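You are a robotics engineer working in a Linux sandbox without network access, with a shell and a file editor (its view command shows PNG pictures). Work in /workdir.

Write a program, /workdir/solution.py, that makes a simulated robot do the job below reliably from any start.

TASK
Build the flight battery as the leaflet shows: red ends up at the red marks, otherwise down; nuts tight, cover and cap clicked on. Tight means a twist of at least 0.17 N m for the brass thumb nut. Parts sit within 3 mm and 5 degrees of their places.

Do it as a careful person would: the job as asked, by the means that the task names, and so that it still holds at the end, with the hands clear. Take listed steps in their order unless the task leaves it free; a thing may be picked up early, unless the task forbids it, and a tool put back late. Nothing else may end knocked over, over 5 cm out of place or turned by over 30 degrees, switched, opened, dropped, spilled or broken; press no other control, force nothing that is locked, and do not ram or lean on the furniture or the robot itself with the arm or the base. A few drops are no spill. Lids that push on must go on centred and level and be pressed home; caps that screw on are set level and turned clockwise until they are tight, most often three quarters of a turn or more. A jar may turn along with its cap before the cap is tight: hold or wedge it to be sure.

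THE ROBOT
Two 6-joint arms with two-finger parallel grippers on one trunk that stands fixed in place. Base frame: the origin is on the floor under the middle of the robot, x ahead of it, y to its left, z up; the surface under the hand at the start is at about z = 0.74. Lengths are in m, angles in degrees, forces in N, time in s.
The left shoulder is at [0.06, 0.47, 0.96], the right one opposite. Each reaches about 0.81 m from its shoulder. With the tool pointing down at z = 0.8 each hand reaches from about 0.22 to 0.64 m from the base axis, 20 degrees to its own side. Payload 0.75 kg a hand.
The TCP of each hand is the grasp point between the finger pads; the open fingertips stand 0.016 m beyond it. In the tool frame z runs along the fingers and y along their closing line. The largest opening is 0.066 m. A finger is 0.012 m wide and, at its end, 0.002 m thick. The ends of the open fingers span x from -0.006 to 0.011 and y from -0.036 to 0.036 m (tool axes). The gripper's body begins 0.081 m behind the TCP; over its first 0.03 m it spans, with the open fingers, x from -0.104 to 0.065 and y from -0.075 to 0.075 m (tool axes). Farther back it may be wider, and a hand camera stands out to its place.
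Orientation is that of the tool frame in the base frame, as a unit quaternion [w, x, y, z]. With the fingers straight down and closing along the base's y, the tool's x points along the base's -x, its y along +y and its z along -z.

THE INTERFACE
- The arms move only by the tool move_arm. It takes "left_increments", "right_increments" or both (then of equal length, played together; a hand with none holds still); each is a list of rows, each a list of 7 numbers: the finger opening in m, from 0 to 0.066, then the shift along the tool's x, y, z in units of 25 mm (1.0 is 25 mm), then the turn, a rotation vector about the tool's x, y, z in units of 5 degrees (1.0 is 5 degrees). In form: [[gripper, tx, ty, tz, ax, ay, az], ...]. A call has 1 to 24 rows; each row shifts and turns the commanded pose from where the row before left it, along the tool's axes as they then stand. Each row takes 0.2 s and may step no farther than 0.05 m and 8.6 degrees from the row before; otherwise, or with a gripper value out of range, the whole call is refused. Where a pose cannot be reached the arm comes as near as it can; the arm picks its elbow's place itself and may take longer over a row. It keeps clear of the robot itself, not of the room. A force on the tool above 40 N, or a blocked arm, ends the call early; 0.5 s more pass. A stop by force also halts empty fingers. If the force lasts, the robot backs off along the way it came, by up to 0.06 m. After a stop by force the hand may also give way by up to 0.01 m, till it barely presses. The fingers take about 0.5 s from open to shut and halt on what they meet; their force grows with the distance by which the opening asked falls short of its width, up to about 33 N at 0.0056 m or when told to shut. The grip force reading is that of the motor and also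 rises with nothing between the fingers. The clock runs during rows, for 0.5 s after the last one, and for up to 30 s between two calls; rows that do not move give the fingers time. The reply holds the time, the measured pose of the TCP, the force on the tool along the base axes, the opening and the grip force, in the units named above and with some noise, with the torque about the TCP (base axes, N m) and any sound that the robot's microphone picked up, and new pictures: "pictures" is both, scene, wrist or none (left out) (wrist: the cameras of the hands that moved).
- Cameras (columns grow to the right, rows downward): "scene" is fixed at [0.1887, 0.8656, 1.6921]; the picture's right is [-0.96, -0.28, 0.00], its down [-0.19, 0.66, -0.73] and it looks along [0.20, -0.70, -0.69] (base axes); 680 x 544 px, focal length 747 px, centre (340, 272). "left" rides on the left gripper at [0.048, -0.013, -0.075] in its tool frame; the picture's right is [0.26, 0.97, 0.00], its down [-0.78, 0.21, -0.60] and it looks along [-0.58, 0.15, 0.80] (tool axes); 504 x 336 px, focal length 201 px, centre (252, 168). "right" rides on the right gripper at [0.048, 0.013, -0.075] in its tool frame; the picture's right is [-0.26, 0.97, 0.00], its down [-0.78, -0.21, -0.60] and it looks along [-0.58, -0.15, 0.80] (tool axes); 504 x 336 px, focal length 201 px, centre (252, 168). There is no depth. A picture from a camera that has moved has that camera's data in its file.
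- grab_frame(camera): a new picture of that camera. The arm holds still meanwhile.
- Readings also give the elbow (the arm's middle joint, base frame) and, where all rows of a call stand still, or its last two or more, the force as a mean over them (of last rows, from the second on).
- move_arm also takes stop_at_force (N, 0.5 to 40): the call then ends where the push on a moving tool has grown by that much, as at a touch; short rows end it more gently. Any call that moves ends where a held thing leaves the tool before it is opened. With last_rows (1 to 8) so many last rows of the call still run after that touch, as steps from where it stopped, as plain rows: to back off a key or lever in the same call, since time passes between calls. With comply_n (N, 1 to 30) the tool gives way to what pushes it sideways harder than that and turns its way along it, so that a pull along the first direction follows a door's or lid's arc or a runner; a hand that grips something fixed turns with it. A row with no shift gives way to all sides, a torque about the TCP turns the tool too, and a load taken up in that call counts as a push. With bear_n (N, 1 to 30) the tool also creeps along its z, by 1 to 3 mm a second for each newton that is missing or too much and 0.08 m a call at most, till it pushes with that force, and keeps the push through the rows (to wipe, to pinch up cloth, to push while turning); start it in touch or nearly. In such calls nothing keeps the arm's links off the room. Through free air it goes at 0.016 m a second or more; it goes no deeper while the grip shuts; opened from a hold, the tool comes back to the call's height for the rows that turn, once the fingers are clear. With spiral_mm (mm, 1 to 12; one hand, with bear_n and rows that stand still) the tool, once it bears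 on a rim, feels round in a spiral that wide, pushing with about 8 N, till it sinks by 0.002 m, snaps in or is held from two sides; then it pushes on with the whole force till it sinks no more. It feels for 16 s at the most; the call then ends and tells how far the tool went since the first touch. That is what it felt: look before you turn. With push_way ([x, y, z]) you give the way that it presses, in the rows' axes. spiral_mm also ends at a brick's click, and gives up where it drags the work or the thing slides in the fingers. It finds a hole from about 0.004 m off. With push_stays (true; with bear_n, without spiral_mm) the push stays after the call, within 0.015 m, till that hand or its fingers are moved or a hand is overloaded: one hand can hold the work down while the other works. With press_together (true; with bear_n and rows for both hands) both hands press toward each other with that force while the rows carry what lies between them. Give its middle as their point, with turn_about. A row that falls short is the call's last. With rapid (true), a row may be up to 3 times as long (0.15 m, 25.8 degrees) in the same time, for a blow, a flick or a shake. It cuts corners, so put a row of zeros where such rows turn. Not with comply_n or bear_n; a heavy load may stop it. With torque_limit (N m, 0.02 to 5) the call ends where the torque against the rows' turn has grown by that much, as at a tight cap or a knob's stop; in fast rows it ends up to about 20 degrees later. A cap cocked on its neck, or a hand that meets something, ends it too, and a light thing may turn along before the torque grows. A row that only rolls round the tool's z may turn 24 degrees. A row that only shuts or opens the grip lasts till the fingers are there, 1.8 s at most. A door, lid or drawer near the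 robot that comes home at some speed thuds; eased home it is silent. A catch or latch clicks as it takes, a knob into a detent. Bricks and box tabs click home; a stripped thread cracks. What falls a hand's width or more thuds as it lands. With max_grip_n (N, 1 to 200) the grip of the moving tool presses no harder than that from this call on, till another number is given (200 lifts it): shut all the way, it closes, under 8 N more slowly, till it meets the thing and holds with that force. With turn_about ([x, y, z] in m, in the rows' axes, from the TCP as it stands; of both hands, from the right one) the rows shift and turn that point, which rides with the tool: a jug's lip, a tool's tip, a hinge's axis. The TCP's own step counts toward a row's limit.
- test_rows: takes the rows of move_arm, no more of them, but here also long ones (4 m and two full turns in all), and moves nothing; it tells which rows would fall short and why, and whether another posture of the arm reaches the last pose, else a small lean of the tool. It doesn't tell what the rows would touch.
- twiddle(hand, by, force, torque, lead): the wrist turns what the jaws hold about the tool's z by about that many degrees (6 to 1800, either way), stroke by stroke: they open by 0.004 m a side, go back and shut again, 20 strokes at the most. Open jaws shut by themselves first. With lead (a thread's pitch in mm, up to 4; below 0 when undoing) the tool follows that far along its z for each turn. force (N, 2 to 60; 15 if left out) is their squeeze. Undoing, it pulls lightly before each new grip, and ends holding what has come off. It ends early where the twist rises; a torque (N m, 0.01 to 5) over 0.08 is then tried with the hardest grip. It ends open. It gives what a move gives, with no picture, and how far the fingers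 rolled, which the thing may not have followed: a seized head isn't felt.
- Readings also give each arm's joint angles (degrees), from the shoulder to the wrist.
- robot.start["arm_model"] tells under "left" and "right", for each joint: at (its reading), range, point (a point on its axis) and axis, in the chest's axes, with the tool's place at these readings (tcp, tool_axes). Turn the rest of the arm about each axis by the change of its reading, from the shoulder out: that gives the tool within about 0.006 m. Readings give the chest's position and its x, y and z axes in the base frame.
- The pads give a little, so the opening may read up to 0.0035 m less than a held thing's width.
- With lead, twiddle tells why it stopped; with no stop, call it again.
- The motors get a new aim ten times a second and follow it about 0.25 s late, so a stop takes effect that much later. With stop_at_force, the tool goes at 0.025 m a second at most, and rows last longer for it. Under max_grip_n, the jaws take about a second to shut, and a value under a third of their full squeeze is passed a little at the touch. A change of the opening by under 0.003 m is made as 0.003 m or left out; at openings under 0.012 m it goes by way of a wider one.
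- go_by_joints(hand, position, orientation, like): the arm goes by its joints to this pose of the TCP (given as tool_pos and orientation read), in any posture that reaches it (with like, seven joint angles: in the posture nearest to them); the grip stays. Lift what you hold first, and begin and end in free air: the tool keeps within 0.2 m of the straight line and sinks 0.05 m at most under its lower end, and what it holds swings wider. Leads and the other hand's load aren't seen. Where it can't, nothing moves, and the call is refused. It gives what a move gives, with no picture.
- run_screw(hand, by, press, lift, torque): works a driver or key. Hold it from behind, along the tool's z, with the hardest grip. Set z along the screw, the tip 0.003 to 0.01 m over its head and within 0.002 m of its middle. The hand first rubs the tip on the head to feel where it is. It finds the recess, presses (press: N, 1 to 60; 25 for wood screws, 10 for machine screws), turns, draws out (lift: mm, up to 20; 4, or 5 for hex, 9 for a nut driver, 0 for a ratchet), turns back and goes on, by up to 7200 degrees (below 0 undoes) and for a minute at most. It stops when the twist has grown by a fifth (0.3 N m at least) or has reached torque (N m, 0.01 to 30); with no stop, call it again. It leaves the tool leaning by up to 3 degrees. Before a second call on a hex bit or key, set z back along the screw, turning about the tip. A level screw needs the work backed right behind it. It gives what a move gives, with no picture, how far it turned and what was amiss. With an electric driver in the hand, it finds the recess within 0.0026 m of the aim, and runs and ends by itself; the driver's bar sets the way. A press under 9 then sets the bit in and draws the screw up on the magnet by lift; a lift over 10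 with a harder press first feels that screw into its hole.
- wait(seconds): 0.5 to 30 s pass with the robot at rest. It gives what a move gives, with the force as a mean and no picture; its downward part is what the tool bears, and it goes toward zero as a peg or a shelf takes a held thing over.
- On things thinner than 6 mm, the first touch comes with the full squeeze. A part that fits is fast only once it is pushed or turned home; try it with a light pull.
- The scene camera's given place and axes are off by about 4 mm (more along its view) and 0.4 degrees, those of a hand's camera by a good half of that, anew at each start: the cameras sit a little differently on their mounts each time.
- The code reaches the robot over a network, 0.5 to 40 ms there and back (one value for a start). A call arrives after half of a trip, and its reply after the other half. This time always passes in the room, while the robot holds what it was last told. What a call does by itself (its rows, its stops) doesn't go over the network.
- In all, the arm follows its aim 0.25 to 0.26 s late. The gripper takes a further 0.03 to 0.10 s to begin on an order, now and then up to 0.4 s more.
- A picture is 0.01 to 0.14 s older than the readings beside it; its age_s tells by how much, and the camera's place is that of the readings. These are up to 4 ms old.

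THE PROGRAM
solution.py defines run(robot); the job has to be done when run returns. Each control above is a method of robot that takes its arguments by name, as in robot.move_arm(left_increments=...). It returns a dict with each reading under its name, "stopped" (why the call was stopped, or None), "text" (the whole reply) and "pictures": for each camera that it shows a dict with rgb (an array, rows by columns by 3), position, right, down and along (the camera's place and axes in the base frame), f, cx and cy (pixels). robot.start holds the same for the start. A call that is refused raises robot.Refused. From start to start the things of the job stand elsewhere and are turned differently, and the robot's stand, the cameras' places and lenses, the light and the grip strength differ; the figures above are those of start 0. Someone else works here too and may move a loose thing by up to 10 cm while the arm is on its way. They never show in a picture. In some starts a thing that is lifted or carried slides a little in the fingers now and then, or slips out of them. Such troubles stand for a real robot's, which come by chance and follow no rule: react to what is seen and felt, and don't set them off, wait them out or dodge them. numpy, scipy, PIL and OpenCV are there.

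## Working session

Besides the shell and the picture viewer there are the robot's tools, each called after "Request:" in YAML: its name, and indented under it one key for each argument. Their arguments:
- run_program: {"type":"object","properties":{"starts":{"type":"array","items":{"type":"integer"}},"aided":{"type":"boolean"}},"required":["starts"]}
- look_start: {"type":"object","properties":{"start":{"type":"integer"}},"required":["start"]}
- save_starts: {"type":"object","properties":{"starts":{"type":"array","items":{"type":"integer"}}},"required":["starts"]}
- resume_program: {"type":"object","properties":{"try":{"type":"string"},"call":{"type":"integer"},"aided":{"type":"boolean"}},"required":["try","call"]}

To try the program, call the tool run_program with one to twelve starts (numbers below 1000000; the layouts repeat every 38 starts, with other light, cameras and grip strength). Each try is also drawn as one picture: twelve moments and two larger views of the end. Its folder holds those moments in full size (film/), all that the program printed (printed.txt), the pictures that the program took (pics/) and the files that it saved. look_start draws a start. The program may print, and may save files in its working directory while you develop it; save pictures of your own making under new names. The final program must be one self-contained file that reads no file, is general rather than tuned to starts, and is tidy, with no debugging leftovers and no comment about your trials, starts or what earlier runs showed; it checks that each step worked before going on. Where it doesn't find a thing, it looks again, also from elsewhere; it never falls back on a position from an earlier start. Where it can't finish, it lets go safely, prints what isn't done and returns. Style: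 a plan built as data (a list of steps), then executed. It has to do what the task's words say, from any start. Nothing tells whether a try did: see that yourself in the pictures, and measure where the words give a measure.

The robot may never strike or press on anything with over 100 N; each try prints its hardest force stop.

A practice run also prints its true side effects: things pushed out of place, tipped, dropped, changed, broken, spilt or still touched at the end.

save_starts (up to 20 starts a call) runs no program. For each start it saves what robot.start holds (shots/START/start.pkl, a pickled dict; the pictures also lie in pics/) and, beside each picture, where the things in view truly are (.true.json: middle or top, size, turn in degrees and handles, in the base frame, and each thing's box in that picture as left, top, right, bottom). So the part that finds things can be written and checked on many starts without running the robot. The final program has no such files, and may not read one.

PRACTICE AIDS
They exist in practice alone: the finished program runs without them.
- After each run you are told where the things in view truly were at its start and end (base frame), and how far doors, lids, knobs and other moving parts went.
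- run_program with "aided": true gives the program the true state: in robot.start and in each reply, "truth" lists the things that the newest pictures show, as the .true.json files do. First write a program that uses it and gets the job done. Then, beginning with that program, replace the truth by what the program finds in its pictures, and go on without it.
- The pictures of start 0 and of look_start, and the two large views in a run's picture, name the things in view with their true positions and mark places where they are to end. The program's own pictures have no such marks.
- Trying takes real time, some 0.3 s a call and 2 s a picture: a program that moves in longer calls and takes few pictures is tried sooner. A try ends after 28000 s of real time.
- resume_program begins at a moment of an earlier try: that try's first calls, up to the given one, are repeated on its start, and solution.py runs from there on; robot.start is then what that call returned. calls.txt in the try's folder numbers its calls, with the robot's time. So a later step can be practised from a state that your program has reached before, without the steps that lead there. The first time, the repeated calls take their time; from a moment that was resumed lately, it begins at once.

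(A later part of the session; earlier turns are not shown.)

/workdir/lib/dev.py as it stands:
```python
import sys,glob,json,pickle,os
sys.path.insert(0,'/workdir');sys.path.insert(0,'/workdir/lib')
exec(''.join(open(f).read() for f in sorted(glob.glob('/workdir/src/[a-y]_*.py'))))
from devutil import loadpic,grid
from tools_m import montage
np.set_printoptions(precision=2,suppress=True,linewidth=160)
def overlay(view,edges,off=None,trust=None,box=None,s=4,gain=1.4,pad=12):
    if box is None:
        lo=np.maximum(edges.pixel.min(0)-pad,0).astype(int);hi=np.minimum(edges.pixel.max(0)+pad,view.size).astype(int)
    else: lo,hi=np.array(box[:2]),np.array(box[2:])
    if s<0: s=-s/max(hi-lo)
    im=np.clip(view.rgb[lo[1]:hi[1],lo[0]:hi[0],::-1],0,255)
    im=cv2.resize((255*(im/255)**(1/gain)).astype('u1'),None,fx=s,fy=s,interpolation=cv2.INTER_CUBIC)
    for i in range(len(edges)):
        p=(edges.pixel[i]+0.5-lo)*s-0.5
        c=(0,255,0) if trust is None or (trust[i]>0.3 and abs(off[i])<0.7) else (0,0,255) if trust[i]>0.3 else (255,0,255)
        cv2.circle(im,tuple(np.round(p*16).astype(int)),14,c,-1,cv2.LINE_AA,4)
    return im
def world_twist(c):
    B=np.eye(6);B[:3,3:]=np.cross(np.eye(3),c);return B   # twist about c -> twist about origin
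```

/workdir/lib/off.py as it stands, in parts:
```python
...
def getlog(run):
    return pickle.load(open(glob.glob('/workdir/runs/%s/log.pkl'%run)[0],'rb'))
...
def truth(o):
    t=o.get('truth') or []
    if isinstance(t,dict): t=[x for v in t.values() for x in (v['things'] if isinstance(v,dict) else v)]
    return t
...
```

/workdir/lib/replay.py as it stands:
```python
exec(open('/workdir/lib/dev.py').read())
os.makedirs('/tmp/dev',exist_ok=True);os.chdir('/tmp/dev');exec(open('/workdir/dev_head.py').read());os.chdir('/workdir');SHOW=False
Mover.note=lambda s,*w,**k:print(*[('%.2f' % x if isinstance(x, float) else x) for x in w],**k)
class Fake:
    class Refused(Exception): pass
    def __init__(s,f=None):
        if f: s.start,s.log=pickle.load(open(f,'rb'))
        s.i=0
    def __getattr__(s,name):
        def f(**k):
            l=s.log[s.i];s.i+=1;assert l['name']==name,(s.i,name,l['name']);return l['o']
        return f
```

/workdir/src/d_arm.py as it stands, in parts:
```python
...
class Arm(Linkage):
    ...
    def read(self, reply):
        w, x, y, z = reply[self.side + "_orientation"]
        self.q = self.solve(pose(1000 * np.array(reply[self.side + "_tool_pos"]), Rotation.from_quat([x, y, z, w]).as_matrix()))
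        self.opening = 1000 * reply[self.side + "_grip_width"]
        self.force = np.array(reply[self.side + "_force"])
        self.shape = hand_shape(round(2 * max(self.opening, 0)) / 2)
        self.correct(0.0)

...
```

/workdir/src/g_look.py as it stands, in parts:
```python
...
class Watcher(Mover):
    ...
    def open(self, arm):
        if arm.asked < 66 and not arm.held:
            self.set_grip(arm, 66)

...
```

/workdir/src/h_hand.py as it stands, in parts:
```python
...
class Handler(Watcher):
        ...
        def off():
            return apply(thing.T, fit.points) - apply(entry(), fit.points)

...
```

```bash
cd /workdir && cat src/i_jobs.py; cat dev_head.py jobs.py full.py build.sh check.py
```

```text
# ------------------------------------------------------------------ the job

# How a part is fitted: by which hand, on what, and the heights in that thing's axes at which it enters its
# guides, is let go, and sits. Its points have to enter; the first leads, tipped down by tilt degrees, lined up as
# closely as allowed, and is felt in by stages (depth, swing). It comes down this far aside, to pass its neighbours.
Fit = collections.namedtuple("Fit", "side on entry release seat points tilt allowed stages aside", defaults=[0 * Y])
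ENDS = [63 * Y, -63 * Y]
FITS = {
    "cell": Fit("left", "base", BLOCK_TOP, 25, 3.6, [0 * Y], 0, spread(0.9, (2, 2, 10)), [(2.5, 0)], 4 * Y - 3 * X),
    "frame": Fit("left", "base", STUD_TOP, 90, 73.2, ENDS, 1.6, spread(0.8, (0.6, 1.5, 0.6)), [(2, 0), (9, 1)]),
    "link": Fit("right", "frame", 7.5, 4.5, 2.9, [0 * Y], 0, spread(1.0, (2, 2, 1.5)), [(3, 0)]),
    "board": Fit("right", "base", STUD_TOP, 92, 90.2, ENDS, 1.6, spread(0.8, (0.6, 1.5, 0.6)), [(2, 0), (8, 1)]),
    "nut": Fit("right", "base", STUD_TOP, 99, 97.9, [0 * Y], 0, spread(0.8, (1, 1, 10)), [(2, 0)]),
    "cover": Fit("right", "base", 106, 37, BLOCK_TOP, [0 * Y] + ENDS, 0, spread(1.2, 1), [(6, 0.5)]),
    "cap": Fit("right", "board", 33, 27, 24.3, [0 * Y], 0, spread(0.8, (1.5, 1.5, 10)), [(2, 0)]),
}


class Builder(Handler):
    """The steps of the leaflet."""

    def prepare(self, *_):
        if not self.world.things:
            self.begin()
        self.search(("rack",) + LOOSE)
        self.read_marks()
        if "rack" in self.missing():
            raise Trouble("the cells are not found")

    def choose(self, arm, kind, target, rise):
        """The loose part of a kind that is best taken to a pose, with the grip and its final pose."""
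        def suits(spot):
            merit, hold, _ = self.plan(arm, thing, spot, target, rise)
            return merit > FAIR and self.merit(arm, spot @ hold, GRIPS[family(thing)].opening, 35, thing) > 0.8

        if kind in self.missing():
            self.search([kind], self.world.last_seen.get(kind))
        elif kind.startswith("cell") and "cell" in self.missing():
            self.find_cells()
        loose = sorted((t for t in self.world.of(kind) if not t.placed), key=lambda t: norm(t.T[:3, 3] - arm.shoulder))
        loose = [t for t in loose if norm((t.T - target)[:3, 3]) < 40] or loose[:1 if kind.startswith("cell") else 4]
        if not loose:
            raise Trouble(f"no {kind} is found")
        options = [(*self.plan(arm, t, t.T, target, rise), t) for t in loose]
        merit, hold, final, thing = max(options, key=lambda option: option[0])
        self.note("choose", kind, merit)
        if merit < FAIR and self.any_grip(thing)[0] < FAIR:
            self.uncover(thing)
            merit, hold, final = self.plan(arm, thing, thing.T, target, rise)
        if merit < FAIR:
            self.shift(thing, suits)
            merit, hold, final = self.plan(arm, thing, thing.T, target, rise)
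        self.note("hold", merit, apply(hold, PAD), tilt_of(hold @ pose(rotation=DOWN)))
        return thing, hold, final

    def observe(self, arm, support, poses):
        """Posts the other hand where it sees the held part enter its place and stays clear of the work."""
        thing = arm.held
        hand = hand_shape(GRIPS[family(thing)].opening)
        busy = [Body("hand", hand, shifted(T @ inverse(thing.rest), z * Z)) for T in poses for z in (15, -25, 60, 105)]
        busy += [Body(thing.kind, thing.shape, shifted(T, z * Z)) for T in poses for z in (0, 40)]
        self.post(self.other(arm), Body(thing.kind, thing.shape, shifted(poses[0], 12 * Z)), support, busy + [arm])

    def bring(self, kind, x, y):
        """Takes a part and leads it into its guides. Gives the hand and the part's pose by height."""
        world, fit = self.world, FITS[kind.split(",")[0]]
        arm, support = getattr(self, fit.side), world.of(fit.on)[0]
        thing, hold, final = self.choose(arm, kind, support.T @ flat(x, y, fit.release), fit.entry - fit.release + 11)
        yaw = yaw_of(inverse(support.T) @ final)
        tipped = pose(fit.points[0], about(0, -rad(fit.tilt))) @ pose(-fit.points[0])

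        def place(height):
            return support.T @ flat(x, y, height, yaw)

        inside = norm((thing.T - final)[:3, 3]) < 40
        self.take(arm, thing, hold, max(25, inside * ((place(fit.entry) - thing.T)[2, 3] + 12)))
        self.mark("lifted")
        self.travel(arm, shifted(place(fit.entry) @ tipped @ inverse(thing.rest), fit.aside + 24 * Z))
        spots = [(x, y)] + (HOLES[:2] + HOLES[-2:]) * (family(thing) == "cell")
        self.observe(arm, support, [support.T @ flat(*spot, fit.entry, yaw) for spot in spots])
        self.insert(arm, lambda: place(fit.entry) @ tipped, fit, [support] + world.of("cover") * (kind == "cap"))
        self.mark("entered")
        return arm, place

    def inspect(self, arm, thing, place, high=0.0):
        """Makes sure that a part which a hand has left sits at place(), or at most this much higher."""
        world, points = self.world, np.array(FITS[family(thing)].points)
        for roll in (None, 0, 40):
            if roll is not None:
                self.behold(arm, apply(place(), thing.shape.middle), 190, roll)
            world.loosen(world.base, spread((0.3, 0.3, 0.02), (0.02, 0.02, 0.15)))
            views = [self.picture(eye) for eye in self.arms]
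            for view in views:
                world.sight(view, world.base)
            for doubt in (spread((0.5, 0.5, 1.5), 1), spread((2, 2, 6), 4), spread(6, 12)):
                world.put(thing, place(), doubt)
                seen = [world.sight(view, thing) for view in views]
                off = apply(thing.T, points) - apply(place(), points)
                self.note("seated", thing.kind, seen, *[v.share for v in views], off, deg(twist_between(place(), thing.T)[3:]))
                if any(seen):
                    break
            thing.placed = any(seen) and (np.abs(off) < 2.6 + high * Z).all() and tilt_of(thing.T) < 4
            if thing.placed:
                return
        if not any(seen):
            world.forget(thing)
        raise Trouble(f"the {thing.kind} does not sit in its place")

    def fit(self, kind, x, y):
        arm, place = self.bring(kind, x, y)
        thing, fit = arm.held, FITS[family(arm.held)]
        self.lower(arm, place(fit.release))
        self.mark("lowered")
        thing.clicked = kind == "cap" and self.press(arm, 20)
        self.let_go(arm, place(fit.seat), spread(0.5, 1))
        self.inspect(arm, thing, lambda: place(fit.seat), 3.0 * (kind in ("nut", "cover", "cap")))

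    def fit_cell(self, kind, x, y):
        self.fit(kind + (", red up" if (x, y) in self.marked else ", red down"), x, y)

    def push(self, kind, opening, newtons):
        """Presses on the top of a part with the fingertips."""
        arm, thing = self.right, self.world.of(kind)[0]
        if thing.clicked:
            return
        top = flat(*thing.T[:3, 3] + thing.shape.points[:, 2].max() * Z)
        poses = [top @ holding(0, 0, bearing(arm, top[:3, 3]), lean) for lean in LEANS]
        T = next(T for T in poses if min(ease(arm, T), ease(arm, shifted(T, 25 * Z))) > 0.4)
        self.set_grip(arm, opening)
        self.travel(arm, shifted(T, 25 * Z))
        self.glide(arm, shifted(T, 5 * Z), 4)
        self.settle(arm, shifted(T, 2 * Z), PAD, spread(2, 3), above=True)
        self.dip(arm, (arm.T - T)[2, 3] + 1)
        self.note("touch", (arm.T - T)[:3, 3])
        thing.clicked = self.press(arm, newtons)
        self.note("after", (arm.T - T)[:3, 3])
        self.glide(arm, shifted(T, 30 * Z), 6)
        if not thing.clicked:
            raise Trouble(f"the {kind} does not click")
        self.inspect(arm, thing, lambda: self.world.of(FITS[kind].on)[0].T @ flat(0, 0, FITS[kind].seat))

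    def recover(self):
        """Frees the hands after a step has gone wrong: what they hold is left on the table."""
        for arm in self.arms:
            if arm.held:
                self.glide(arm, self.raised(arm, arm.T, 880), stop_at_force=35)
                for spot in itertools.islice(self.free_spots(arm, arm.held, inverse(arm.held.rest)), 1):
                    self.set_down(arm, spot)

    def withdraw(self, *_):
        for arm in self.arms:
            self.park(arm)

    def mark(self, tag):
        pass

    def stroke(self, arm, nut):
        """The lean, and the bearings from first to last, that give a hand its longest clockwise turn of a nut."""
        T, options, azimuths = flat(*nut.T[:3, 3]), [], range(120, -121, -4)
        for lean in range(20, 46, 5):
            holds = [T @ holding(0, GRIPS["nut"].tip, azimuth, lean) for azimuth in azimuths]
            fits = [arm.joints_for(G)[2] > rad(37) and self.merit(arm, G, 34, 25, nut) > 0.2 for G in holds]
            for good, run in itertools.groupby(zip(fits, azimuths), key=lambda pair: pair[0]):
                bearings = [azimuth for _, azimuth in run]
                if good and len(bearings) > 5:
                    options.append((len(bearings) - lean / 2, lean, bearings))
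        if not options:
            raise Trouble("the nut is out of reach")
        return max(options)[1:]

    def gauge(self, arm, nut):
        """The gap between a nut and the board, by a new picture."""
        world, view = self.world, self.picture(arm)
        world.loosen(world.base, spread((0.2, 0.2, 0.02), (0.02, 0.02, 0.1)))
        world.loosen(nut, spread((0.3, 0.3, 1), 0.3))
        for thing in (world.base, world.of("board")[0]):
            world.sight(view, thing)
        seen = world.sight(view, nut, 0.5)
        self.note("gauge", seen, view.share, apply(inverse(world.base.T), nut.T[:3, 3]), apply(inverse(world.base.T), world.of("board")[0].T[:3, 3]))
        return (nut.T - world.base.T)[2, 3] - BOARD_TOP

    def screw(self, gap, x, y):
        """Turns a nut down, stroke by stroke, till it has this gap to the board or, with None, till it is tight."""
        arm = self.left if y > 0 else self.right
        nut = min(self.world.of("nut"), key=lambda t: norm(t.T[:3, 3] - apply(self.world.base.T, (x, y, BOARD_TOP))))
        self.make_way(arm)
        lean, bearings = self.stroke(arm, nut)
        self.note("stroke", lean, bearings[0], bearings[-1])

        def tool(azimuth, rise):
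            return flat(*nut.T[:3, 3] + rise * Z) @ holding(0, GRIPS["nut"].tip, azimuth, lean)

        def swing(start, end, rise, **options):
            steps = np.linspace(start, end, int(abs(end - start) / 7) + 2)[1:]
            return self.follow(arm, [arm.joints_for(tool(azimuth, rise)) for azimuth in steps], **options)

        def turn_once(limit):
            """Makes one stroke. Tells whether the twist rose to the limit."""
            self.settle(arm, tool(bearings[0], 0.5), PAD, spread((2.5, 2.5, 3.2), 3))
            self.set_grip(arm, 0)
            if arm.opening < GRIPS["nut"].width - 5:
                raise Trouble("the fingers missed the nut")
            reply = swing(bearings[0], bearings[-1], 0, torque_limit=limit)
            azimuth = deg(np.arctan2(arm.T[1, 2], arm.T[0, 2]))
            self.note("turned", azimuth, arm.opening, reply["stopped"], reply[arm.side + "_wrist_torque"], deg(arm.q - arm.aim), [x for x in reply['text'].split('\n') if not x.startswith(('left', 'right', 'chest', 'time', 'stopped'))])
            self.set_grip(arm, 35)
            swing(azimuth, bearings[0], 1)
            return "torque" in (reply["stopped"] or "") or reply[arm.side + "_wrist_torque"][2] > limit + 0.1

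        self.set_grip(arm, 35)
        for _ in range(10):
            self.travel(arm, tool(bearings[0], 25))
            self.gauge(arm, nut)
            self.glide(arm, tool(bearings[0], 0), 4)
            left = self.gauge(arm, nut) - (gap or 0)
            strokes = 5 if gap is None else min(5, round(left / (PITCH * np.ptp(bearings) / 360)))
            tight = any(turn_once(TIGHT) for _ in range(strokes))
            if tight and not turn_once(HOME):
                turn_once(HOME)
            self.glide(arm, shifted(arm.T, 25 * Z), 6)
            if tight or strokes < 5:
                return
        raise Trouble("the nut does not get tight")


PITCH, TIGHT, HOME = 1.0, 0.25, 0.35
Step = collections.namedtuple("Step", "name skill kind x y")
PLAN = [
    Step("finding the parts", Builder.prepare, None, 0, 0),
    *[Step(f"cell {k + 1}", Builder.fit_cell, "cell", *hole) for k, hole in enumerate(HOLES)],
    Step("link frame", Builder.fit, "frame", 0, 0),
    *[Step(f"copper link {k + 1}", Builder.fit, "link", 0, y) for k, y in enumerate(COLUMNS[::-1])],
    Step("balance board", Builder.fit, "board", 0, 0),
    Step("left thumb nut", Builder.fit, "nut", 0, STUDS[1]),
    Step("right thumb nut", Builder.fit, "nut", 0, STUDS[0]),
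    Step("running the right nut down", Builder.screw, 1.2, 0, STUDS[0]),
    Step("tightening the left nut", Builder.screw, None, 0, STUDS[1]),
    Step("tightening the right nut", Builder.screw, None, 0, STUDS[0]),
    Step("cover", Builder.fit, "cover", 0, 0),
    Step("clicking the cover on", Builder.push, "cover", 34, 28),
    Step("cap", Builder.fit, "cap", 0, 0),
    Step("clicking the cap on", Builder.push, "cap", 6, 26),
    Step("clearing the hands", Builder.withdraw, None, 0, 0),
]


def execute(builder, plan):
    """Does the steps in their order, each with a few attempts. Gives those that are left undone."""
    for k, step in enumerate(plan):
        for _ in range(4):
            try:
                step.skill(builder, *step[2:])
                builder.mark(step.name)
                break
            except (Trouble, builder.robot.Refused) as trouble:
                print(f"{step.name}: {trouble}")
                builder.note("TROUBLE", step.name, trouble)
                with contextlib.suppress(Trouble, builder.robot.Refused):
                    builder.recover()
        else:
            return plan[k:]
    return []


import pickle, time
LOG = []
MARKED = [(-12.5, 37.5), (-12.5, -12.5), (12.5, 12.5), (12.5, -37.5)]
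class Spy:
    """Logs calls for offline study."""
    def __init__(s, robot): s.r, s.start, s.Refused = robot, robot.start, robot.Refused
    def __getattr__(s, name):
        def f(**k):
            o = getattr(s.r, name)(**k)
            LOG.append(dict(name=name, args=k, o=o, aims=[a.aim.copy() for a in BENCH.arms]))
            return o
        return f

np.set_printoptions(precision=2, suppress=True, linewidth=200)
NOTES = open('notes.txt', 'w')
def note(self, *words, **k):
    print(len(LOG) + FIRST, *[('%.2f' % w if isinstance(w, float) else w) for w in words], file=NOTES, flush=True, **k)
Mover.note = note
View.surprise = View.share = 0.0
_sight = World.sight
def sight(self, view, body, *a, **k):
    view.fitted = None
    r = _sight(self, view, body, *a, **k)
    if view.fitted is not None and SHOW:
        edges, off, trust = view.fitted
        lo = np.maximum(edges.pixel.min(0) - 14, 0).astype(int); hi = np.minimum(edges.pixel.max(0) + 14, view.size).astype(int)
        s = 400 / max(hi - lo)
        im = cv2.resize((255 * (np.clip(view.rgb[lo[1]:hi[1], lo[0]:hi[0], ::-1], 0, 255) / 255) ** .7).astype('u1'), None, fx=s, fy=s, interpolation=cv2.INTER_CUBIC)
        for p, o, t in zip(edges.pixel, off, trust):
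            cv2.circle(im, tuple(np.round(((p + .5 - lo) * s - .5) * 16).astype(int)), 14, (0, 255, 0) if t > .3 and abs(o) < .8 else (0, 0, 255) if t > .3 else (255, 0, 255), -1, cv2.LINE_AA, 4)
        cv2.imwrite('fit_%04d_%s_%s.jpg' % (len(LOG) + FIRST, view.arm.side[0], body.kind.replace(', red ', '_')), im[::-1, ::-1])
    return r
World.sight = sight
SHOW = False
FIRST = 0
def save_state(B, tag=''):
    W = B.world
    arms = [{k: v for k, v in a.__dict__.items() if k not in ('shape', 'held', 'view')} for a in B.arms]
    things = [dict({k: v for k, v in t.__dict__.items() if k not in ('shape', 'hand')}, hand=t.hand and t.hand.side) for t in W.things]
    extra = {k: v for k, v in B.__dict__.items() if k not in ('robot', 'left', 'right', 'arms', 'world')}
    pickle.dump(dict(P=W.P, arms=arms, things=things, extra=extra, last_seen=W.last_seen, leaflet=[(b.T, b.shape.points[:, 1].max() - 210) for b in W.leaflet], calls=len(LOG) + FIRST), open('state_%d.pkl' % (len(LOG) + FIRST), 'wb'))
    B.note('STATE', tag)
def load_state(cls, robot, run, call):
    global FIRST
    import glob, re
    f = glob.glob('/workdir/runs/%s*/state_%d.pkl' % (run if '_' in run else run + '_start', call))[0]
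    d = pickle.load(open(f, 'rb')); FIRST = d['calls']; st = int(f.split('_start')[1].split('/')[0])
    now, robot.start = getattr(robot, 'start', None), pickle.load(open('/workdir/shots/0/start.pkl', 'rb'))
    B = cls(robot); W = B.world; W.last_seen = d.get('last_seen', {}); W.P = d['P']; B.__dict__.update(d['extra'])
    for a, s in zip(B.arms, d['arms']):
        a.__dict__.update(s); a.stale = s.get('stale', np.inf); a.shape = hand_shape(round(2 * a.opening) / 2); a.view = View(robot.start['pictures'][a.side]); a.view.arm = a
    for s in d['things']:
        t = Thing(s['kind'], s['rest']); t.__dict__.update(s); t.hand = s['hand'] and getattr(B, s['hand'])
        if t.hand: t.hand.held = t
        W.things.append(t); W.members.append(t)
        if t.kind == 'base': t.shape = base_shape(getattr(B, 'marked', MARKED))
    W.leaflet = [Body('leaflet', leaflet_shape(m, 12), T) for T, m in d.get('leaflet', [(flat(815, -30, TABLE), 8)])]
    if now and 'left_tool_pos' in now:
        for a in B.arms: a.read(now)
    return B

Builder.mark = save_state
def do(B, steps):
    left = execute(B, steps)
    if left: print('NOT DONE from', left[0].name)

def main(robot, resume, work):
    global BENCH
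    robot = Spy(robot); start = robot.start
    BENCH = B = load_state(Builder, robot, *resume) if resume else Builder(robot)
    t = time.process_time()
    try: work(B)
    except Trouble as e: print('TROUBLE', e)
    finally: pickle.dump((start, LOG), open('log.pkl', 'wb')); save_state(B, 'end')
    print(len(LOG), round(time.process_time() - t))
def run(robot): main(robot, None, lambda B: do(B, PLAN))
#!/bin/sh
cd /workdir; cat src/[a-y]_*.py dev_head.py jobs.py $1 > solution.py; python3 -m py_compile solution.py
"""True pose of every listed part at the end (aided runs), against its place."""
exec(open('/workdir/lib/off.py').read())
NOM={'round cell':786.4,'link frame':829.2,'copper link':830.2,'balance board':854.2,'brass thumb nut':847,'battery cover':821.8,'connector cap':870}
for f in sorted(glob.glob('runs/%s_*'%sys.argv[1]),key=lambda f:int(f.split('start')[1])):
    if not os.path.exists(f+'/log.pkl'): continue
    start,L=getlog(f.split('/')[1]); ts=[t for t in truth(L[-1]['o']) if t['name'] in NOM]
    cells=[1000*np.array(t['centre']) for t in ts if t['name']=='round cell' and t['centre'][0]>.55 and abs(t['centre'][1]+.03)<.06]
    if len(cells)<8: print(f.split('/')[1],len(cells),'cells'); continue
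    base=np.mean(cells,0); bad=[]
    for t in ts:
        p=1000*np.array(t['centre']); d=p-base
        places={'round cell':HOLES,'copper link':[(0,y) for y in COLUMNS],'brass thumb nut':[(0,y) for y in STUDS]}.get(t['name'],[(0,0)])
        k=min(places,key=lambda q:norm(d[:2]-q)); v=np.r_[d[:2]-k,p[2]-NOM[t['name']],t.get('tilt',0)%180]
        up=t['name']=='round cell' and (t.get('tilt',0)>90)
        if t['name']=='round cell':
            v[3]=t['tilt'] if k in MARKED else 180-t['tilt']
        else: v[3]=max(t['tilt'],abs(wrapped(t['yaw']+90,180)) if 'nut' not in t['name'] and 'cap' not in t['name'] else 0)
        if norm(v[:2])>2.3 or abs(v[2])>1.2 or v[3]>3: bad.append('%s%s %s'%(t['name'].split()[-1],k,np.round(v,0)))
    print(f.split('/')[1],len(ts),'parts',*bad)
```

```bash
cd /workdir && grep -n -E "^3[4-7][0-9] " runs/042_start15/notes.txt | cut -c1-260; sed -n '/^372 seated/,/^383 TROUBLE/p' runs/042_start15/notes.txt | head -30; cat lib/off.py lib/pics.py lib/calls.py
```

```text
288:341 hold 1.09 [ 0.   63.   12.92] 40.00
289:344 seen 0.95 [579.67 270.25 740.12]
290:346 settle 0 -11.17 346 [ 2.3  -0.09  0.    0.03 -0.83 -0.07]
291:347 settle 1 -10.33 347 [ 1.16 -0.14  0.   -0.13 -0.08  0.15]
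292:348 dipped [-2.64 -0.   -9.56]
293:349 settle 0 0.75 349 [ 0.16 -0.1   0.75 -0.21  0.21  0.35]
294:350 at grip True 0.96 [-0.16  0.25 -0.78  0.   -0.   -0.01]
295:351 shut 14.10 [ 0.31  0.08 -0.79  0.   -0.   -0.  ]
296:352 STATE lifted
297:353 post [484.57 -55.82 891.3 ] [397.67 -75.38 910.68] 0.89 0.92
298:356 watch left base True 0.83; 356 watch right base True 0.91; 356 frame 1.00 [True, True] 0.75 0.89 [-0.05 -0.95 -0.23] [ 0.56 -0.12  0.86]
299:359 watch left base True 0.84; 359 watch right base True 0.90; 359 frame 0.00 [True, True] 0.77 0.97 [-0.11 -0.15  0.02] [ 0.15 -0.07  0.04]
300:359 settle 0 -10.94 359 [ 0.82  0.4   0.   -0.06  0.2   0.21]
301:360 settle 1 -8.15 360 [-0.37  0.25  0.   -0.05  0.27 -0.1 ]
302:361 feel [-0.36  0.34 -3.15] [-0.06 -0.06  0.37]
303:362 feel [-0.96  1.73 -8.85] [0.3  0.49 0.53]
304:363 feel [ 0.34  1.23 -8.57] [ 0.   -0.14  0.  ]
305:364 feel [-0.22  0.66 -8.94] [-0.38  0.28  0.1 ]
306:365 feel [ 0.64  0.9  -9.22] [-0.3   0.27  0.3 ]
307:367 watch left base True 0.76; 367 watch right base True 0.90; 367 frame 1.00 [True, True] 0.58 0.81 [ 0.73 -0.64  0.93] [0.08 0.91 0.86]
308:367 depths 4 [  0.78   0.19  -9.2   -0.02   0.16 -10.72]
309:367 STATE entered
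310:368 lower [-0.48  1.35 -1.23] [ 0.01  0.25 -0.04]
311:368 STATE lowered
312:372 seated frame [False, False] 0.11 0.19 [[0. 0. 0.]
314:372 seated frame [True, True] 0.69 0.68 [[-0.33  0.94 15.57]
316:379 seated frame [False, False] 0.14 0.35 [[0. 0. 0.]
318:379 seated frame [False, True] 0.57 0.65 [[-1.91  1.65 14.56]
372 seated frame [False, False] 0.11 0.19 [[0. 0. 0.]
 [0. 0. 0.]] [0. 0. 0.]
372 seated frame [True, True] 0.69 0.68 [[-0.33  0.94 15.57]
 [-0.24  0.94 15.47]] [ 0.05 -0.16  0.04]
379 seated frame [False, False] 0.14 0.35 [[0. 0. 0.]
 [0. 0. 0.]] [0. 0. 0.]
379 seated frame [False, True] 0.57 0.65 [[-1.91  1.65 14.56]
 [ 0.67  1.68 14.75]] [-0.09  0.48  1.17]
383 seated frame [False, False] 0.10 0.30 [[0. 0. 0.]
 [0. 0. 0.]] [0. 0. 0.]
383 seated frame [True, True] 0.67 0.64 [[-0.09  0.56 15.24]
 [-0.24  0.56 15.19]] [ 0.03 -0.15 -0.07]
383 TROUBLE link frame the frame does not sit in its place
exec(open('/workdir/lib/replay.py').read())
class R:
    start=None
    class Refused(Exception): pass
def state(run,call): return load_state(Builder,R(),run,call)
def getlog(run):
    return pickle.load(open(glob.glob('/workdir/runs/%s/log.pkl'%run)[0],'rb'))
class Feed:
    """Replays a log's readings, whatever is asked."""
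    class Refused(Exception): pass
    def __init__(s,start): s.start=start
def fresh(run):
    start,L=getlog(run); B=Builder(Feed(start))
    for arm in B.arms:
        arm.view=B.world.view(arm,start['pictures'][arm.side]); B.world.sight(arm.view,arm)
    return B,L
def feed(B,l):
    if l['name']=='grab_frame':
        arm=getattr(B,l['args']['camera']); arm.view=B.world.view(arm,l['o']['pictures'][arm.side]); return arm.view
    for arm in B.arms:
        before=arm.T; arm.read(l['o']); tw=twist_between(before,arm.T); B.world.drift(arm,0.5+norm(tw[:3])+150*norm(tw[3:]))
def truth(o):
    t=o.get('truth') or []
    if isinstance(t,dict): t=[x for v in t.values() for x in (v['things'] if isinstance(v,dict) else v)]
    return t
class End(BaseException): pass
class Tape:
    """Replays a log call by call; ends at a given call or where the program asks for something else."""
    class Refused(Exception): pass
    def __init__(s,run,upto=None): s.start,s.L=getlog(run); s.k=0; s.upto=upto or len(s.L)
    def __getattr__(s,name):
        def f(**k):
            if s.k>=s.upto: raise End('end at %d'%s.k)
            l=s.L[s.k]
            if l['name']!=name or (name=='grab_frame' and l['args']!=k): raise End('diverged at %d: %s for %s'%(s.k,name,l['name']))
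            s.k+=1; LOG.append(None); return l['o']
        return f
def tape(run,upto=None,resume=None,plan=None):
    global FIRST
    LOG.clear(); FIRST=0
    r=Tape(run,upto)
    if resume:
        B=load_state(Builder,R(),run,resume); B.robot=r; r.k=resume
        for a in B.arms: a.read([l for l in r.L[:resume] if l['name']!='grab_frame'][-1]['o'])
    else: B=Builder(r)
    Builder.mark=lambda *a:None
    try: execute(B,plan or PLAN)
    except End as e: print(e)
    return B
import sys
exec(open('/workdir/lib/dev.py').read())
run, first, cols, scale = sys.argv[1], int(sys.argv[2]), int(sys.argv[3]), float(sys.argv[4])
start, L = pickle.load(open(glob.glob('/workdir/runs/%s*/log.pkl' % (run if '_' in run else run + '_start'))[0], 'rb'))
ims = []
for n in sys.argv[5:]:
    n, *box = n.split(':')
    o = L[int(n) - first - 1]['o']
    for k, p in o['pictures'].items():
        im = np.array(p['rgb'])[..., ::-1]
        im = (255 * (im / 255) ** .75).astype('u1')
        if k != 'scene': im = im[::-1, ::-1]
        if box: x0, y0, x1, y1 = map(int, box[0].split(',')); im = im[y0:y1, x0:x1]
        im = cv2.resize(im, None, fx=scale, fy=scale, interpolation=cv2.INTER_CUBIC)
        cv2.putText(im, n + k, (4, 14), 0, .5, (0, 255, 255)); ims.append(im)
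montage(ims, cols, '/workdir/v/m.png')
import sys
exec(open('lib/dev.py').read())
run, first = sys.argv[1], int(sys.argv[2])
start, L = pickle.load(open(glob.glob('runs/%s*/log.pkl' % (run if '_' in run else run + '_start'))[0], 'rb'))
side = sys.argv[3]
for n in range(int(sys.argv[4]), int(sys.argv[5]) + 1):
    l = L[n - first - 1]; o = l['o']
    if l['name'] == 'grab_frame': continue
    K = Linkage((60, 470 if side == 'left' else -470, 960))
    w, x, y, z = o[side + '_orientation']
    q = K.solve(pose(1000 * np.array(o[side + '_tool_pos']), Rotation.from_quat([x, y, z, w]).as_matrix()))
    aim = l['aims'][side == 'right']
    print(n, l['name'], len(l['args'].get(side + '_increments', [])), 't', o['time_s'], 'pos', 1000 * np.array(o[side + '_tool_pos']), 'lag', deg(q - aim), 'F', o[side + '_force'], 'M', o[side+'_wrist_torque'], 'w', o[side + '_grip_width'], o['stopped'], o.get('sound', ''))
    if len(sys.argv) > 6: print('   ', [x for x in o['text'].split('\n') if not x.startswith(('left_', 'right_', 'chest', 'time'))])
```

```bash
cd /workdir && cat > t.py <<'E'
exec(open('/workdir/lib/off.py').read())
start,L=getlog('042_start15')
for n in range(355,400):
    o=L[n-1]['o']
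    ts=[t for t in truth(o) if 'frame' in t['name']]
    print(n,L[n-1]['name'],[(np.round(1000*np.array(t['centre']),1),t.get('tilt'),t.get('yaw')) for t in ts], o.get('heard'))
E
python3 t.py; python3 lib/pics.py 042_start15 0 2 1.5 371 372 378 383
```

```text
355 grab_frame [(array([569., -31., 883.]), 1, -92.0)] None
356 grab_frame [(array([569., -31., 883.]), 1, -92.0)] None
357 move_arm [(array([576., -31., 874.]), 2, -90.0)] None
358 grab_frame [(array([576., -31., 874.]), 2, -90.0)] None
359 grab_frame [(array([576., -31., 874.]), 2, -90.0)] None
360 move_arm [(array([577., -31., 871.]), 2, -90.0)] None
361 move_arm [(array([575., -29., 859.]), 2, -90.0)] None
362 move_arm [(array([575., -28., 853.]), 1, -89.0)] None
363 move_arm [(array([575., -29., 853.]), 1, -90.0)] None
364 move_arm [(array([575., -29., 853.]), 1, -90.0)] None
365 move_arm [(array([576., -30., 853.]), 1, -90.0)] None
366 grab_frame [(array([576., -30., 853.]), 1, -90.0)] None
367 grab_frame [(array([576., -30., 853.]), 1, -90.0)] None
368 move_arm [(array([575., -29., 845.]), 0, -90.0)] None
369 move_arm [(array([575., -29., 845.]), 0, -90.0)] None
370 move_arm [(array([575., -29., 845.]), 0, -90.0)] None
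371 grab_frame [(array([575., -29., 845.]), 0, -90.0)] None
372 grab_frame [(array([575., -29., 845.]), 0, -90.0)] None
373 move_arm [(array([575., -29., 845.]), 0, -90.0)] None
374 go_by_joints [(array([575., -29., 845.]), 0, -90.0)] None
375 move_arm [(array([575., -29., 845.]), 0, -90.0)] None
376 move_arm [(array([575., -29., 845.]), 0, -90.0)] None
377 grab_frame [(array([575., -29., 845.]), 0, -90.0)] None
378 grab_frame [(array([575., -29., 845.]), 0, -90.0)] None
379 grab_frame [(array([575., -29., 845.]), 0, -90.0)] None
380 move_arm [(array([575., -29., 845.]), 0, -90.0)] None
381 grab_frame [(array([575., -29., 845.]), 0, -90.0)] None
382 grab_frame [(array([575., -29., 845.]), 0, -90.0)] None
383 grab_frame [(array([575., -29., 845.]), 0, -90.0)] None
384 move_arm [(array([575., -29., 845.]), 0, -90.0)] None
385 move_arm [(array([575., -29., 845.]), 0, -90.0)] None
386 grab_frame [(array([575., -29., 845.]), 0, -90.0)] None
387 move_arm [(array([575., -29., 845.]), 0, -90.0)] None
388 grab_frame [(array([575., -29., 845.]), 0, -90.0)] None
389 move_arm [(array([575., -29., 845.]), 0, -90.0)] None
390 move_arm [(array([575., -30., 829.]), 0, -90.0)] None
391 move_arm [(array([575., -30., 829.]), 0, -90.0)] None
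392 grab_frame [(array([575., -30., 829.]), 0, -90.0)] None
393 move_arm [(array([575., -30., 829.]), 0, -90.0)] None
394 move_arm [(array([575., -30., 829.]), 0, -90.0)] None
395 move_arm [(array([575., -30., 829.]), 0, -90.0)] None
396 move_arm [(array([575., -30., 829.]), 0, -90.0)] None
397 move_arm [(array([575., -30., 829.]), 0, -90.0)] None
398 move_arm [(array([575., -30., 829.]), 0, -90.0)] None
399 move_arm [(array([575., -30., 829.]), 0, -90.0)] None
```

View /workdir/v/m.png

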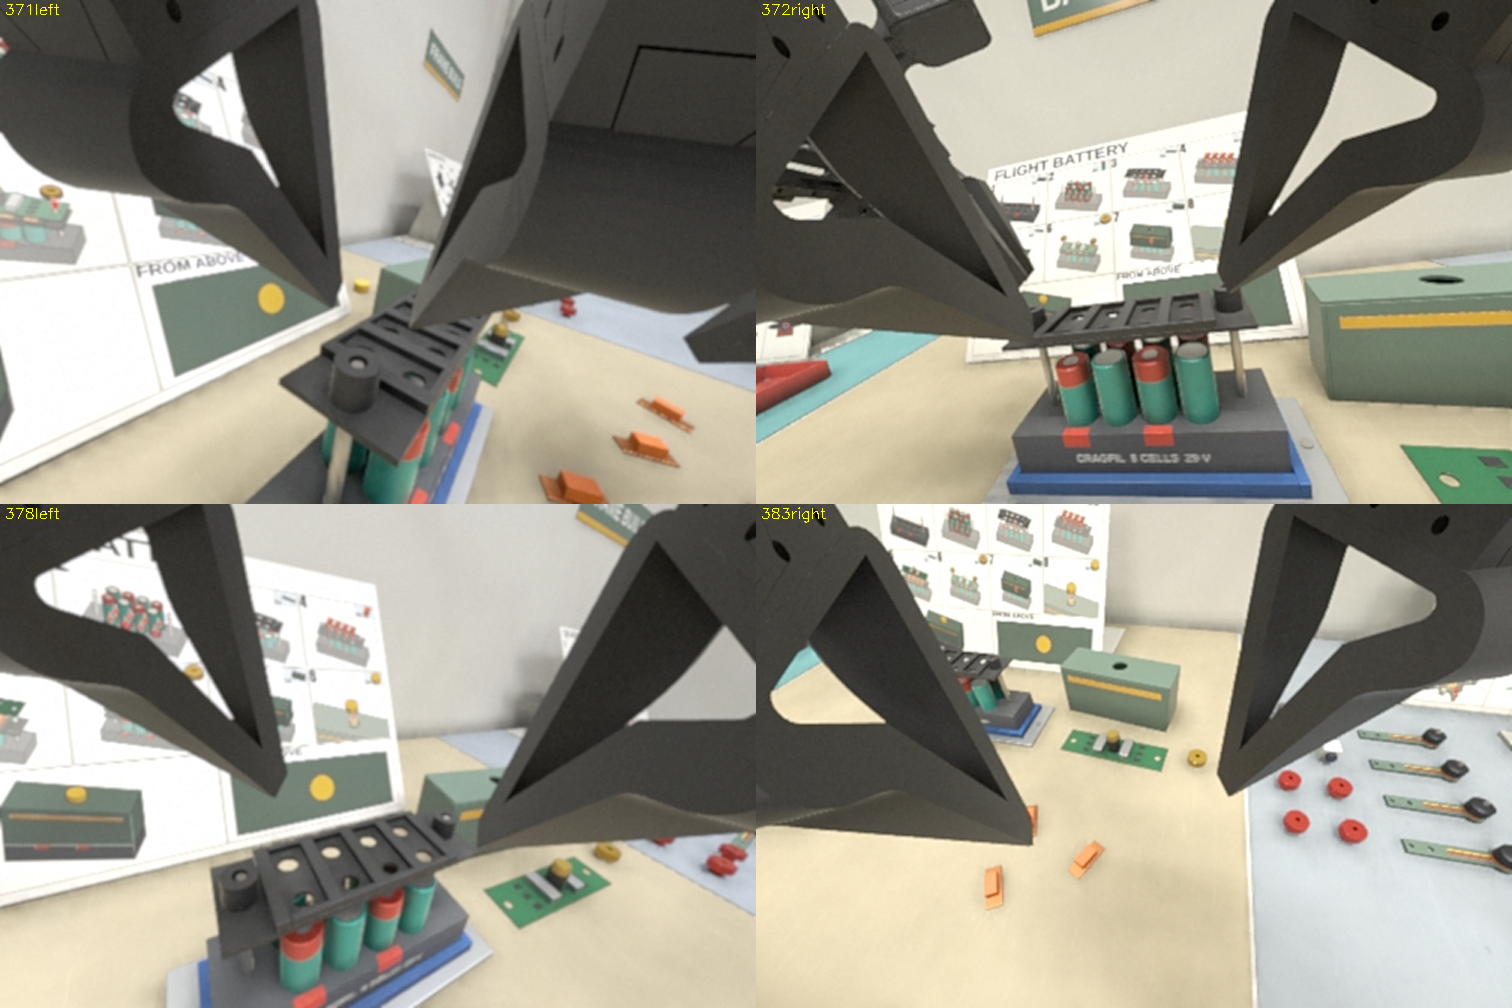

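```bash
cd /workdir && grep -n -E "TROUBLE|STATE" runs/042_start17/notes.txt | tail -32 | cut -c1-200; awk '$1>=440' runs/042_start17/notes.txt | grep -v " look " | cut -c1-240 | tail -120
```

```text
345:411 STATE entered
346:411 STATE lowered
348:415 STATE copper link 1
359:429 STATE lifted
370:442 STATE entered
371:442 STATE lowered
373:446 STATE copper link 2
383:458 STATE lifted
392:469 STATE entered
393:469 STATE lowered
395:473 STATE copper link 3
418:505 STATE lifted
430:519 STATE entered
431:519 STATE lowered
433:523 STATE copper link 4
443:535 TROUBLE balance board the fingers missed the board
456:555 STATE lifted
469:571 STATE entered
471:572 STATE lowered
474:576 STATE balance board
484:589 STATE lifted
493:602 STATE entered
494:602 STATE lowered
496:606 STATE left thumb nut
506:618 STATE lifted
515:628 STATE entered
517:629 STATE lowered
527:642 TROUBLE right thumb nut the nut does not sit in its place
531:645 TROUBLE right thumb nut the nut is not where it was
558:725 TROUBLE right thumb nut no nut is found
585:793 TROUBLE right thumb nut no nut is found
586:793 STATE end
500 settle 1 -12.36 500 [-0.36 -1.16  0.   -0.47 -0.32 -0.3 ]
501 dipped [ 0.79 -0.   -4.87]
502 settle 0 -1.89 502 [ 0.41  0.17 -1.89  0.09  0.01  0.21]
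503 at grip True 1.00 [-0.76 -0.21  1.76 -0.    0.   -0.  ]
504 shut 23.40 [ 0.07  1.78  2.66  0.   -0.   -0.  ]
505 STATE lifted
507 post [569.28  69.92 900.63] [545.59 152.34 904.37] 0.99 1.00
509 watch right frame True 0.76; 509 watch left frame True 0.78; 509 link 1.00 [True, True] 0.79 0.83 [-1.21 -0.22 -0.05] [ 0.17  0.05 -0.03]
512 watch right frame True 0.74; 512 watch left frame True 0.78; 512 link 0.00 [True, True] 0.75 0.78 [ 0.14  0.3  -0.16] [-0.34  0.    0.13]
512 settle 0 -12.09 512 [ 0.23 -1.48  0.    0.07 -0.07 -0.32]
513 settle 1 -9.31 513 [ 0.22  0.88  0.    0.12 -0.39  0.06]
514 feel [ 0.39 -1.9  -0.21] [-0.24  0.35 -0.2 ]
515 feel [ 2.27 -0.59 -0.07] [ 0.69  0.55 -0.63]
516 feel [ 1.78 -0.38 -0.17] [ 1.03  0.81 -0.96]
517 feel [-1.66 -0.8  -5.2 ] [ 0.48  1.39 -0.58]
519 watch right frame True 0.66; 519 watch left frame True 0.85; 519 link 1.00 [True, True] 0.98 0.84 [ 0.1  -0.12 -0.14] [ 0.22  0.62 -0.45]
519 depths 4 [-1.08 -0.72 -4.93]
519 STATE entered
519 STATE lowered
523 seated link [True, True] 0.83 0.97 [[-0.73 -0.92 -0.63]] [ 0.53 -0.12 -0.13]
523 STATE copper link 4
523 choose board 1.10
523 hold 1.10 [ 0.    0.   20.22] 35.00
526 seen 0.86 [ 563.72 -252.13  740.08]
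528 settle 0 -9.12 528 [ 1.99 -0.34  0.    0.34 -0.69  0.03]
529 settle 1 -9.38 529 [-0.13  0.15  0.    0.4  -0.22  0.39]
530 dipped [-2.53 -0.34 -8.9 ]
531 settle 0 -1.55 531 [-0.5  -0.9  -1.55 -0.06  0.39 -0.26]
532 at grip False 0.00 [ 0.43  0.87  1.53  0.   -0.01  0.  ]
533 shut 0.00 [ 0.3   0.63  0.01  0.   -0.01 -0.  ]
535 TROUBLE balance board the fingers missed the board
543 choose board 1.07
543 hold 1.07 [ 0.    0.   20.22] 35.00
546 seen 0.86 [ 491.6  -283.32  740.05]
548 settle 0 -10.78 548 [ 2.42  1.66  0.    0.34 -1.02  0.19]
549 settle 1 -11.52 549 [-0.91  1.22  0.    0.19  0.1   0.06]
550 dipped [-2.18 -1.91 -9.42]
551 settle 0 -1.64 551 [-1.42 -0.09 -1.64 -0.03  0.07  0.03]
552 settle 1 -0.97 552 [-0.43 -0.06 -0.97  0.22 -0.02 -0.17]
553 at grip True 0.73 [ 0.58  0.46  0.78 -0.   -0.    0.  ]
554 shut 17.60 [ 0.58  1.27  1.06 -0.    0.    0.  ]
555 STATE lifted
557 post [517.54  77.   921.25] [473.05 142.97 953.46] 0.90 0.95
560 watch right base True 0.80; 560 watch left base True 0.92; 560 board 1.00 [True, True] 0.75 0.84 [-0.7   0.26  0.04] [-0.07 -0.03  0.09]
563 watch right base True 0.73; 563 watch left base True 0.92; 563 board 0.00 [True, True] 0.76 0.85 [ 0.03  0.06 -0.09] [-0.04 -0.05 -0.03]
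563 settle 0 -8.26 563 [ 0.89 -0.95  0.   -0.08 -0.   -0.27]
564 settle 1 -5.64 564 [ 1.35  1.37  0.    0.39 -0.37  0.06]
565 settle 2 -6.27 565 [ 0.1   1.04  0.    0.26 -0.12  0.11]
566 settle 3 -7.34 566 [-2.4  -1.02  0.   -0.39  0.41 -0.01]
567 settle 4 -4.29 567 [ 0.87  1.03  0.    0.19 -0.48 -0.  ]
568 feel [-0.05 -0.83 -6.32] [-0.12  0.58 -0.24]
569 feel [ -0.24  -0.7  -11.95] [-0.3   0.89 -0.25]
571 watch right base True 0.79; 571 watch left base True 0.92; 571 board 1.00 [True, True] 0.68 0.82 [-0.18 -0.04  0.07] [ 0.15 -0.42  0.02]
571 depths 1 [  0.16  -0.82 -11.66  -0.39  -0.82 -11.64]
571 STATE entered
572 lower [ 0.01  0.53 -1.15] [-0.18 -0.2  -0.07]
572 STATE lowered
576 seated board [True, True] 0.71 0.79 [[0.31 0.66 1.2 ]
 [0.58 0.67 0.53]] [ 0.31 -0.1   0.12]
576 STATE balance board
576 choose nut 1.03
576 hold 1.03 [ 0.    0.   12.17] 50.00
581 seen 0.72 [ 548.3  -364.68  739.94]
583 settle 0 -9.02 583 [ 5.03  0.97  0.    0.33 -1.04  0.06]
584 settle 1 -11.23 584 [-0.49 -0.64 -0.    0.15  0.58 -0.29]
585 dipped [ 0.42  0.59 -7.69]
586 settle 0 -1.83 586 [-0.41 -0.24 -1.83  0.02 -0.07 -0.11]
587 at grip True 0.86 [ 0.4  -0.06  1.92 -0.    0.    0.  ]
588 shut 23.10 [ 0.84 -0.28  1.83  0.    0.   -0.01]
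589 STATE lifted
592 post [555.01 118.97 939.06] [529.62 200.95 942.39] 0.79 0.53
595 watch right base None None; 595 watch left base True 0.80; 595 nut 1.00 [True, True] 0.85 0.90 [-0.69  0.47  0.98] [-0.56  3.39  0.71]
598 watch right base None None; 598 watch left base True 0.84; 598 nut 0.00 [True, True] 0.78 0.94 [-0.12  0.01  0.35] [-0.09  0.06  0.12]
598 settle 0 -3.14 598 [-0.03 -0.06  0.   -0.32 -0.32  0.16]
599 feel [ 0.83  0.06 -1.19] [ 0.46  0.15 -0.05]
600 feel [-1.02  1.05 -5.21] [-0.13  0.5  -0.14]
602 watch right base True 0.84; 602 watch left base True 0.82; 602 nut 1.00 [True, True] 0.91 0.95 [-0.21 -0.03  0.27] [-0.02 -0.45  0.04]
602 depths 2 [-0.88 -0.27 -4.98]
602 STATE entered
602 STATE lowered
606 seated nut [True, True] 0.93 0.84 [[ 0.12 -0.18  0.5 ]] [-0.03  0.47 -0.  ]
606 STATE left thumb nut
606 choose nut 1.16
606 hold 1.16 [ 0.    0.   11.16] 25.00
610 seen 0.77 [ 567.86 -411.24  740.  ]
612 settle 0 -11.87 612 [ 3.03  0.89  0.    0.11 -0.97  0.12]
613 settle 1 -9.31 613 [-0.13 -1.19  0.   -0.12 -0.02  0.02]
614 dipped [-0.35  1.78 -6.92]
615 settle 0 -1.13 615 [-1.36  0.38 -1.13  0.11  0.47 -0.03]
616 at grip True 0.74 [ 1.19 -0.17  1.11 -0.   -0.01  0.  ]
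617 shut 22.40 [ 1.5  -0.23  0.56 -0.   -0.    0.  ]
618 STATE lifted
620 post [559.03 119.69 938.81] [533.48 201.66 942.11] 0.92 0.53
622 watch right base True 0.80; 622 watch left base True 0.97; 622 nut 1.00 [True, None] 0.78 None [-0.83  0.02  1.43] [-0.02 -0.5  -0.02]
625 watch right base True 0.82; 625 watch left base True 0.93; 625 nut 0.00 [True, None] 0.80 None [-0.12 -0.06  0.28] [ 0.07 -0.03 -0.04]
625 settle 0 -7.30 625 [-0.01  0.92  0.   -0.06  0.16  0.32]
626 settle 1 -5.98 626 [0.17 0.96 0.   0.03 0.19 0.23]
627 settle 2 -7.64 627 [-0.68 -0.45 -0.   -0.27  0.22  0.16]
628 feel [-1.49  0.53 -2.17] [ 0.27 -0.2   0.29]
628 depths 1 [ 0.05  1.59 -2.17]
628 STATE entered
629 lower [-1.74  1.21  3.67] [ 0.36 -0.41  0.17]
629 STATE lowered
633 seated nut [False, False] 0.39 0.11 [[0. 0. 0.]] [0. 0. 0.]
633 seated nut [False, False] 0.50 0.27 [[0. 0. 0.]] [0. 0. 0.]
633 seated nut [True, False] 0.73 0.24 [[-6.55 -0.12 -0.5 ]] [ 3.92 -8.47 -0.56]
638 seated nut [False, False] 0.38 0.20 [[0. 0. 0.]] [0. 0. 0.]
638 seated nut [False, False] 0.48 0.30 [[0. 0. 0.]] [0. 0. 0.]
638 seated nut [True, False] 0.74 0.15 [[-7.64 -1.12  0.11]] [ 7.99 -3.42  0.04]
642 seated nut [False, False] 0.45 0.41 [[0. 0. 0.]] [0. 0. 0.]
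642 seated nut [False, False] 0.40 0.41 [[0. 0. 0.]] [0. 0. 0.]
642 seated nut [True, False] 0.87 0.25 [[-7.3  -1.12  0.38]] [ 8.73 -5.79 -0.19]
642 TROUBLE right thumb nut the nut does not sit in its place
642 choose nut 1.19
642 hold 1.19 [ 0.    0.   11.16] 25.00
645 gone nut 0.24 1.85
645 TROUBLE right thumb nut the nut is not where it was
725 TROUBLE right thumb nut no nut is found
793 TROUBLE right thumb nut no nut is found
793 STATE end
```

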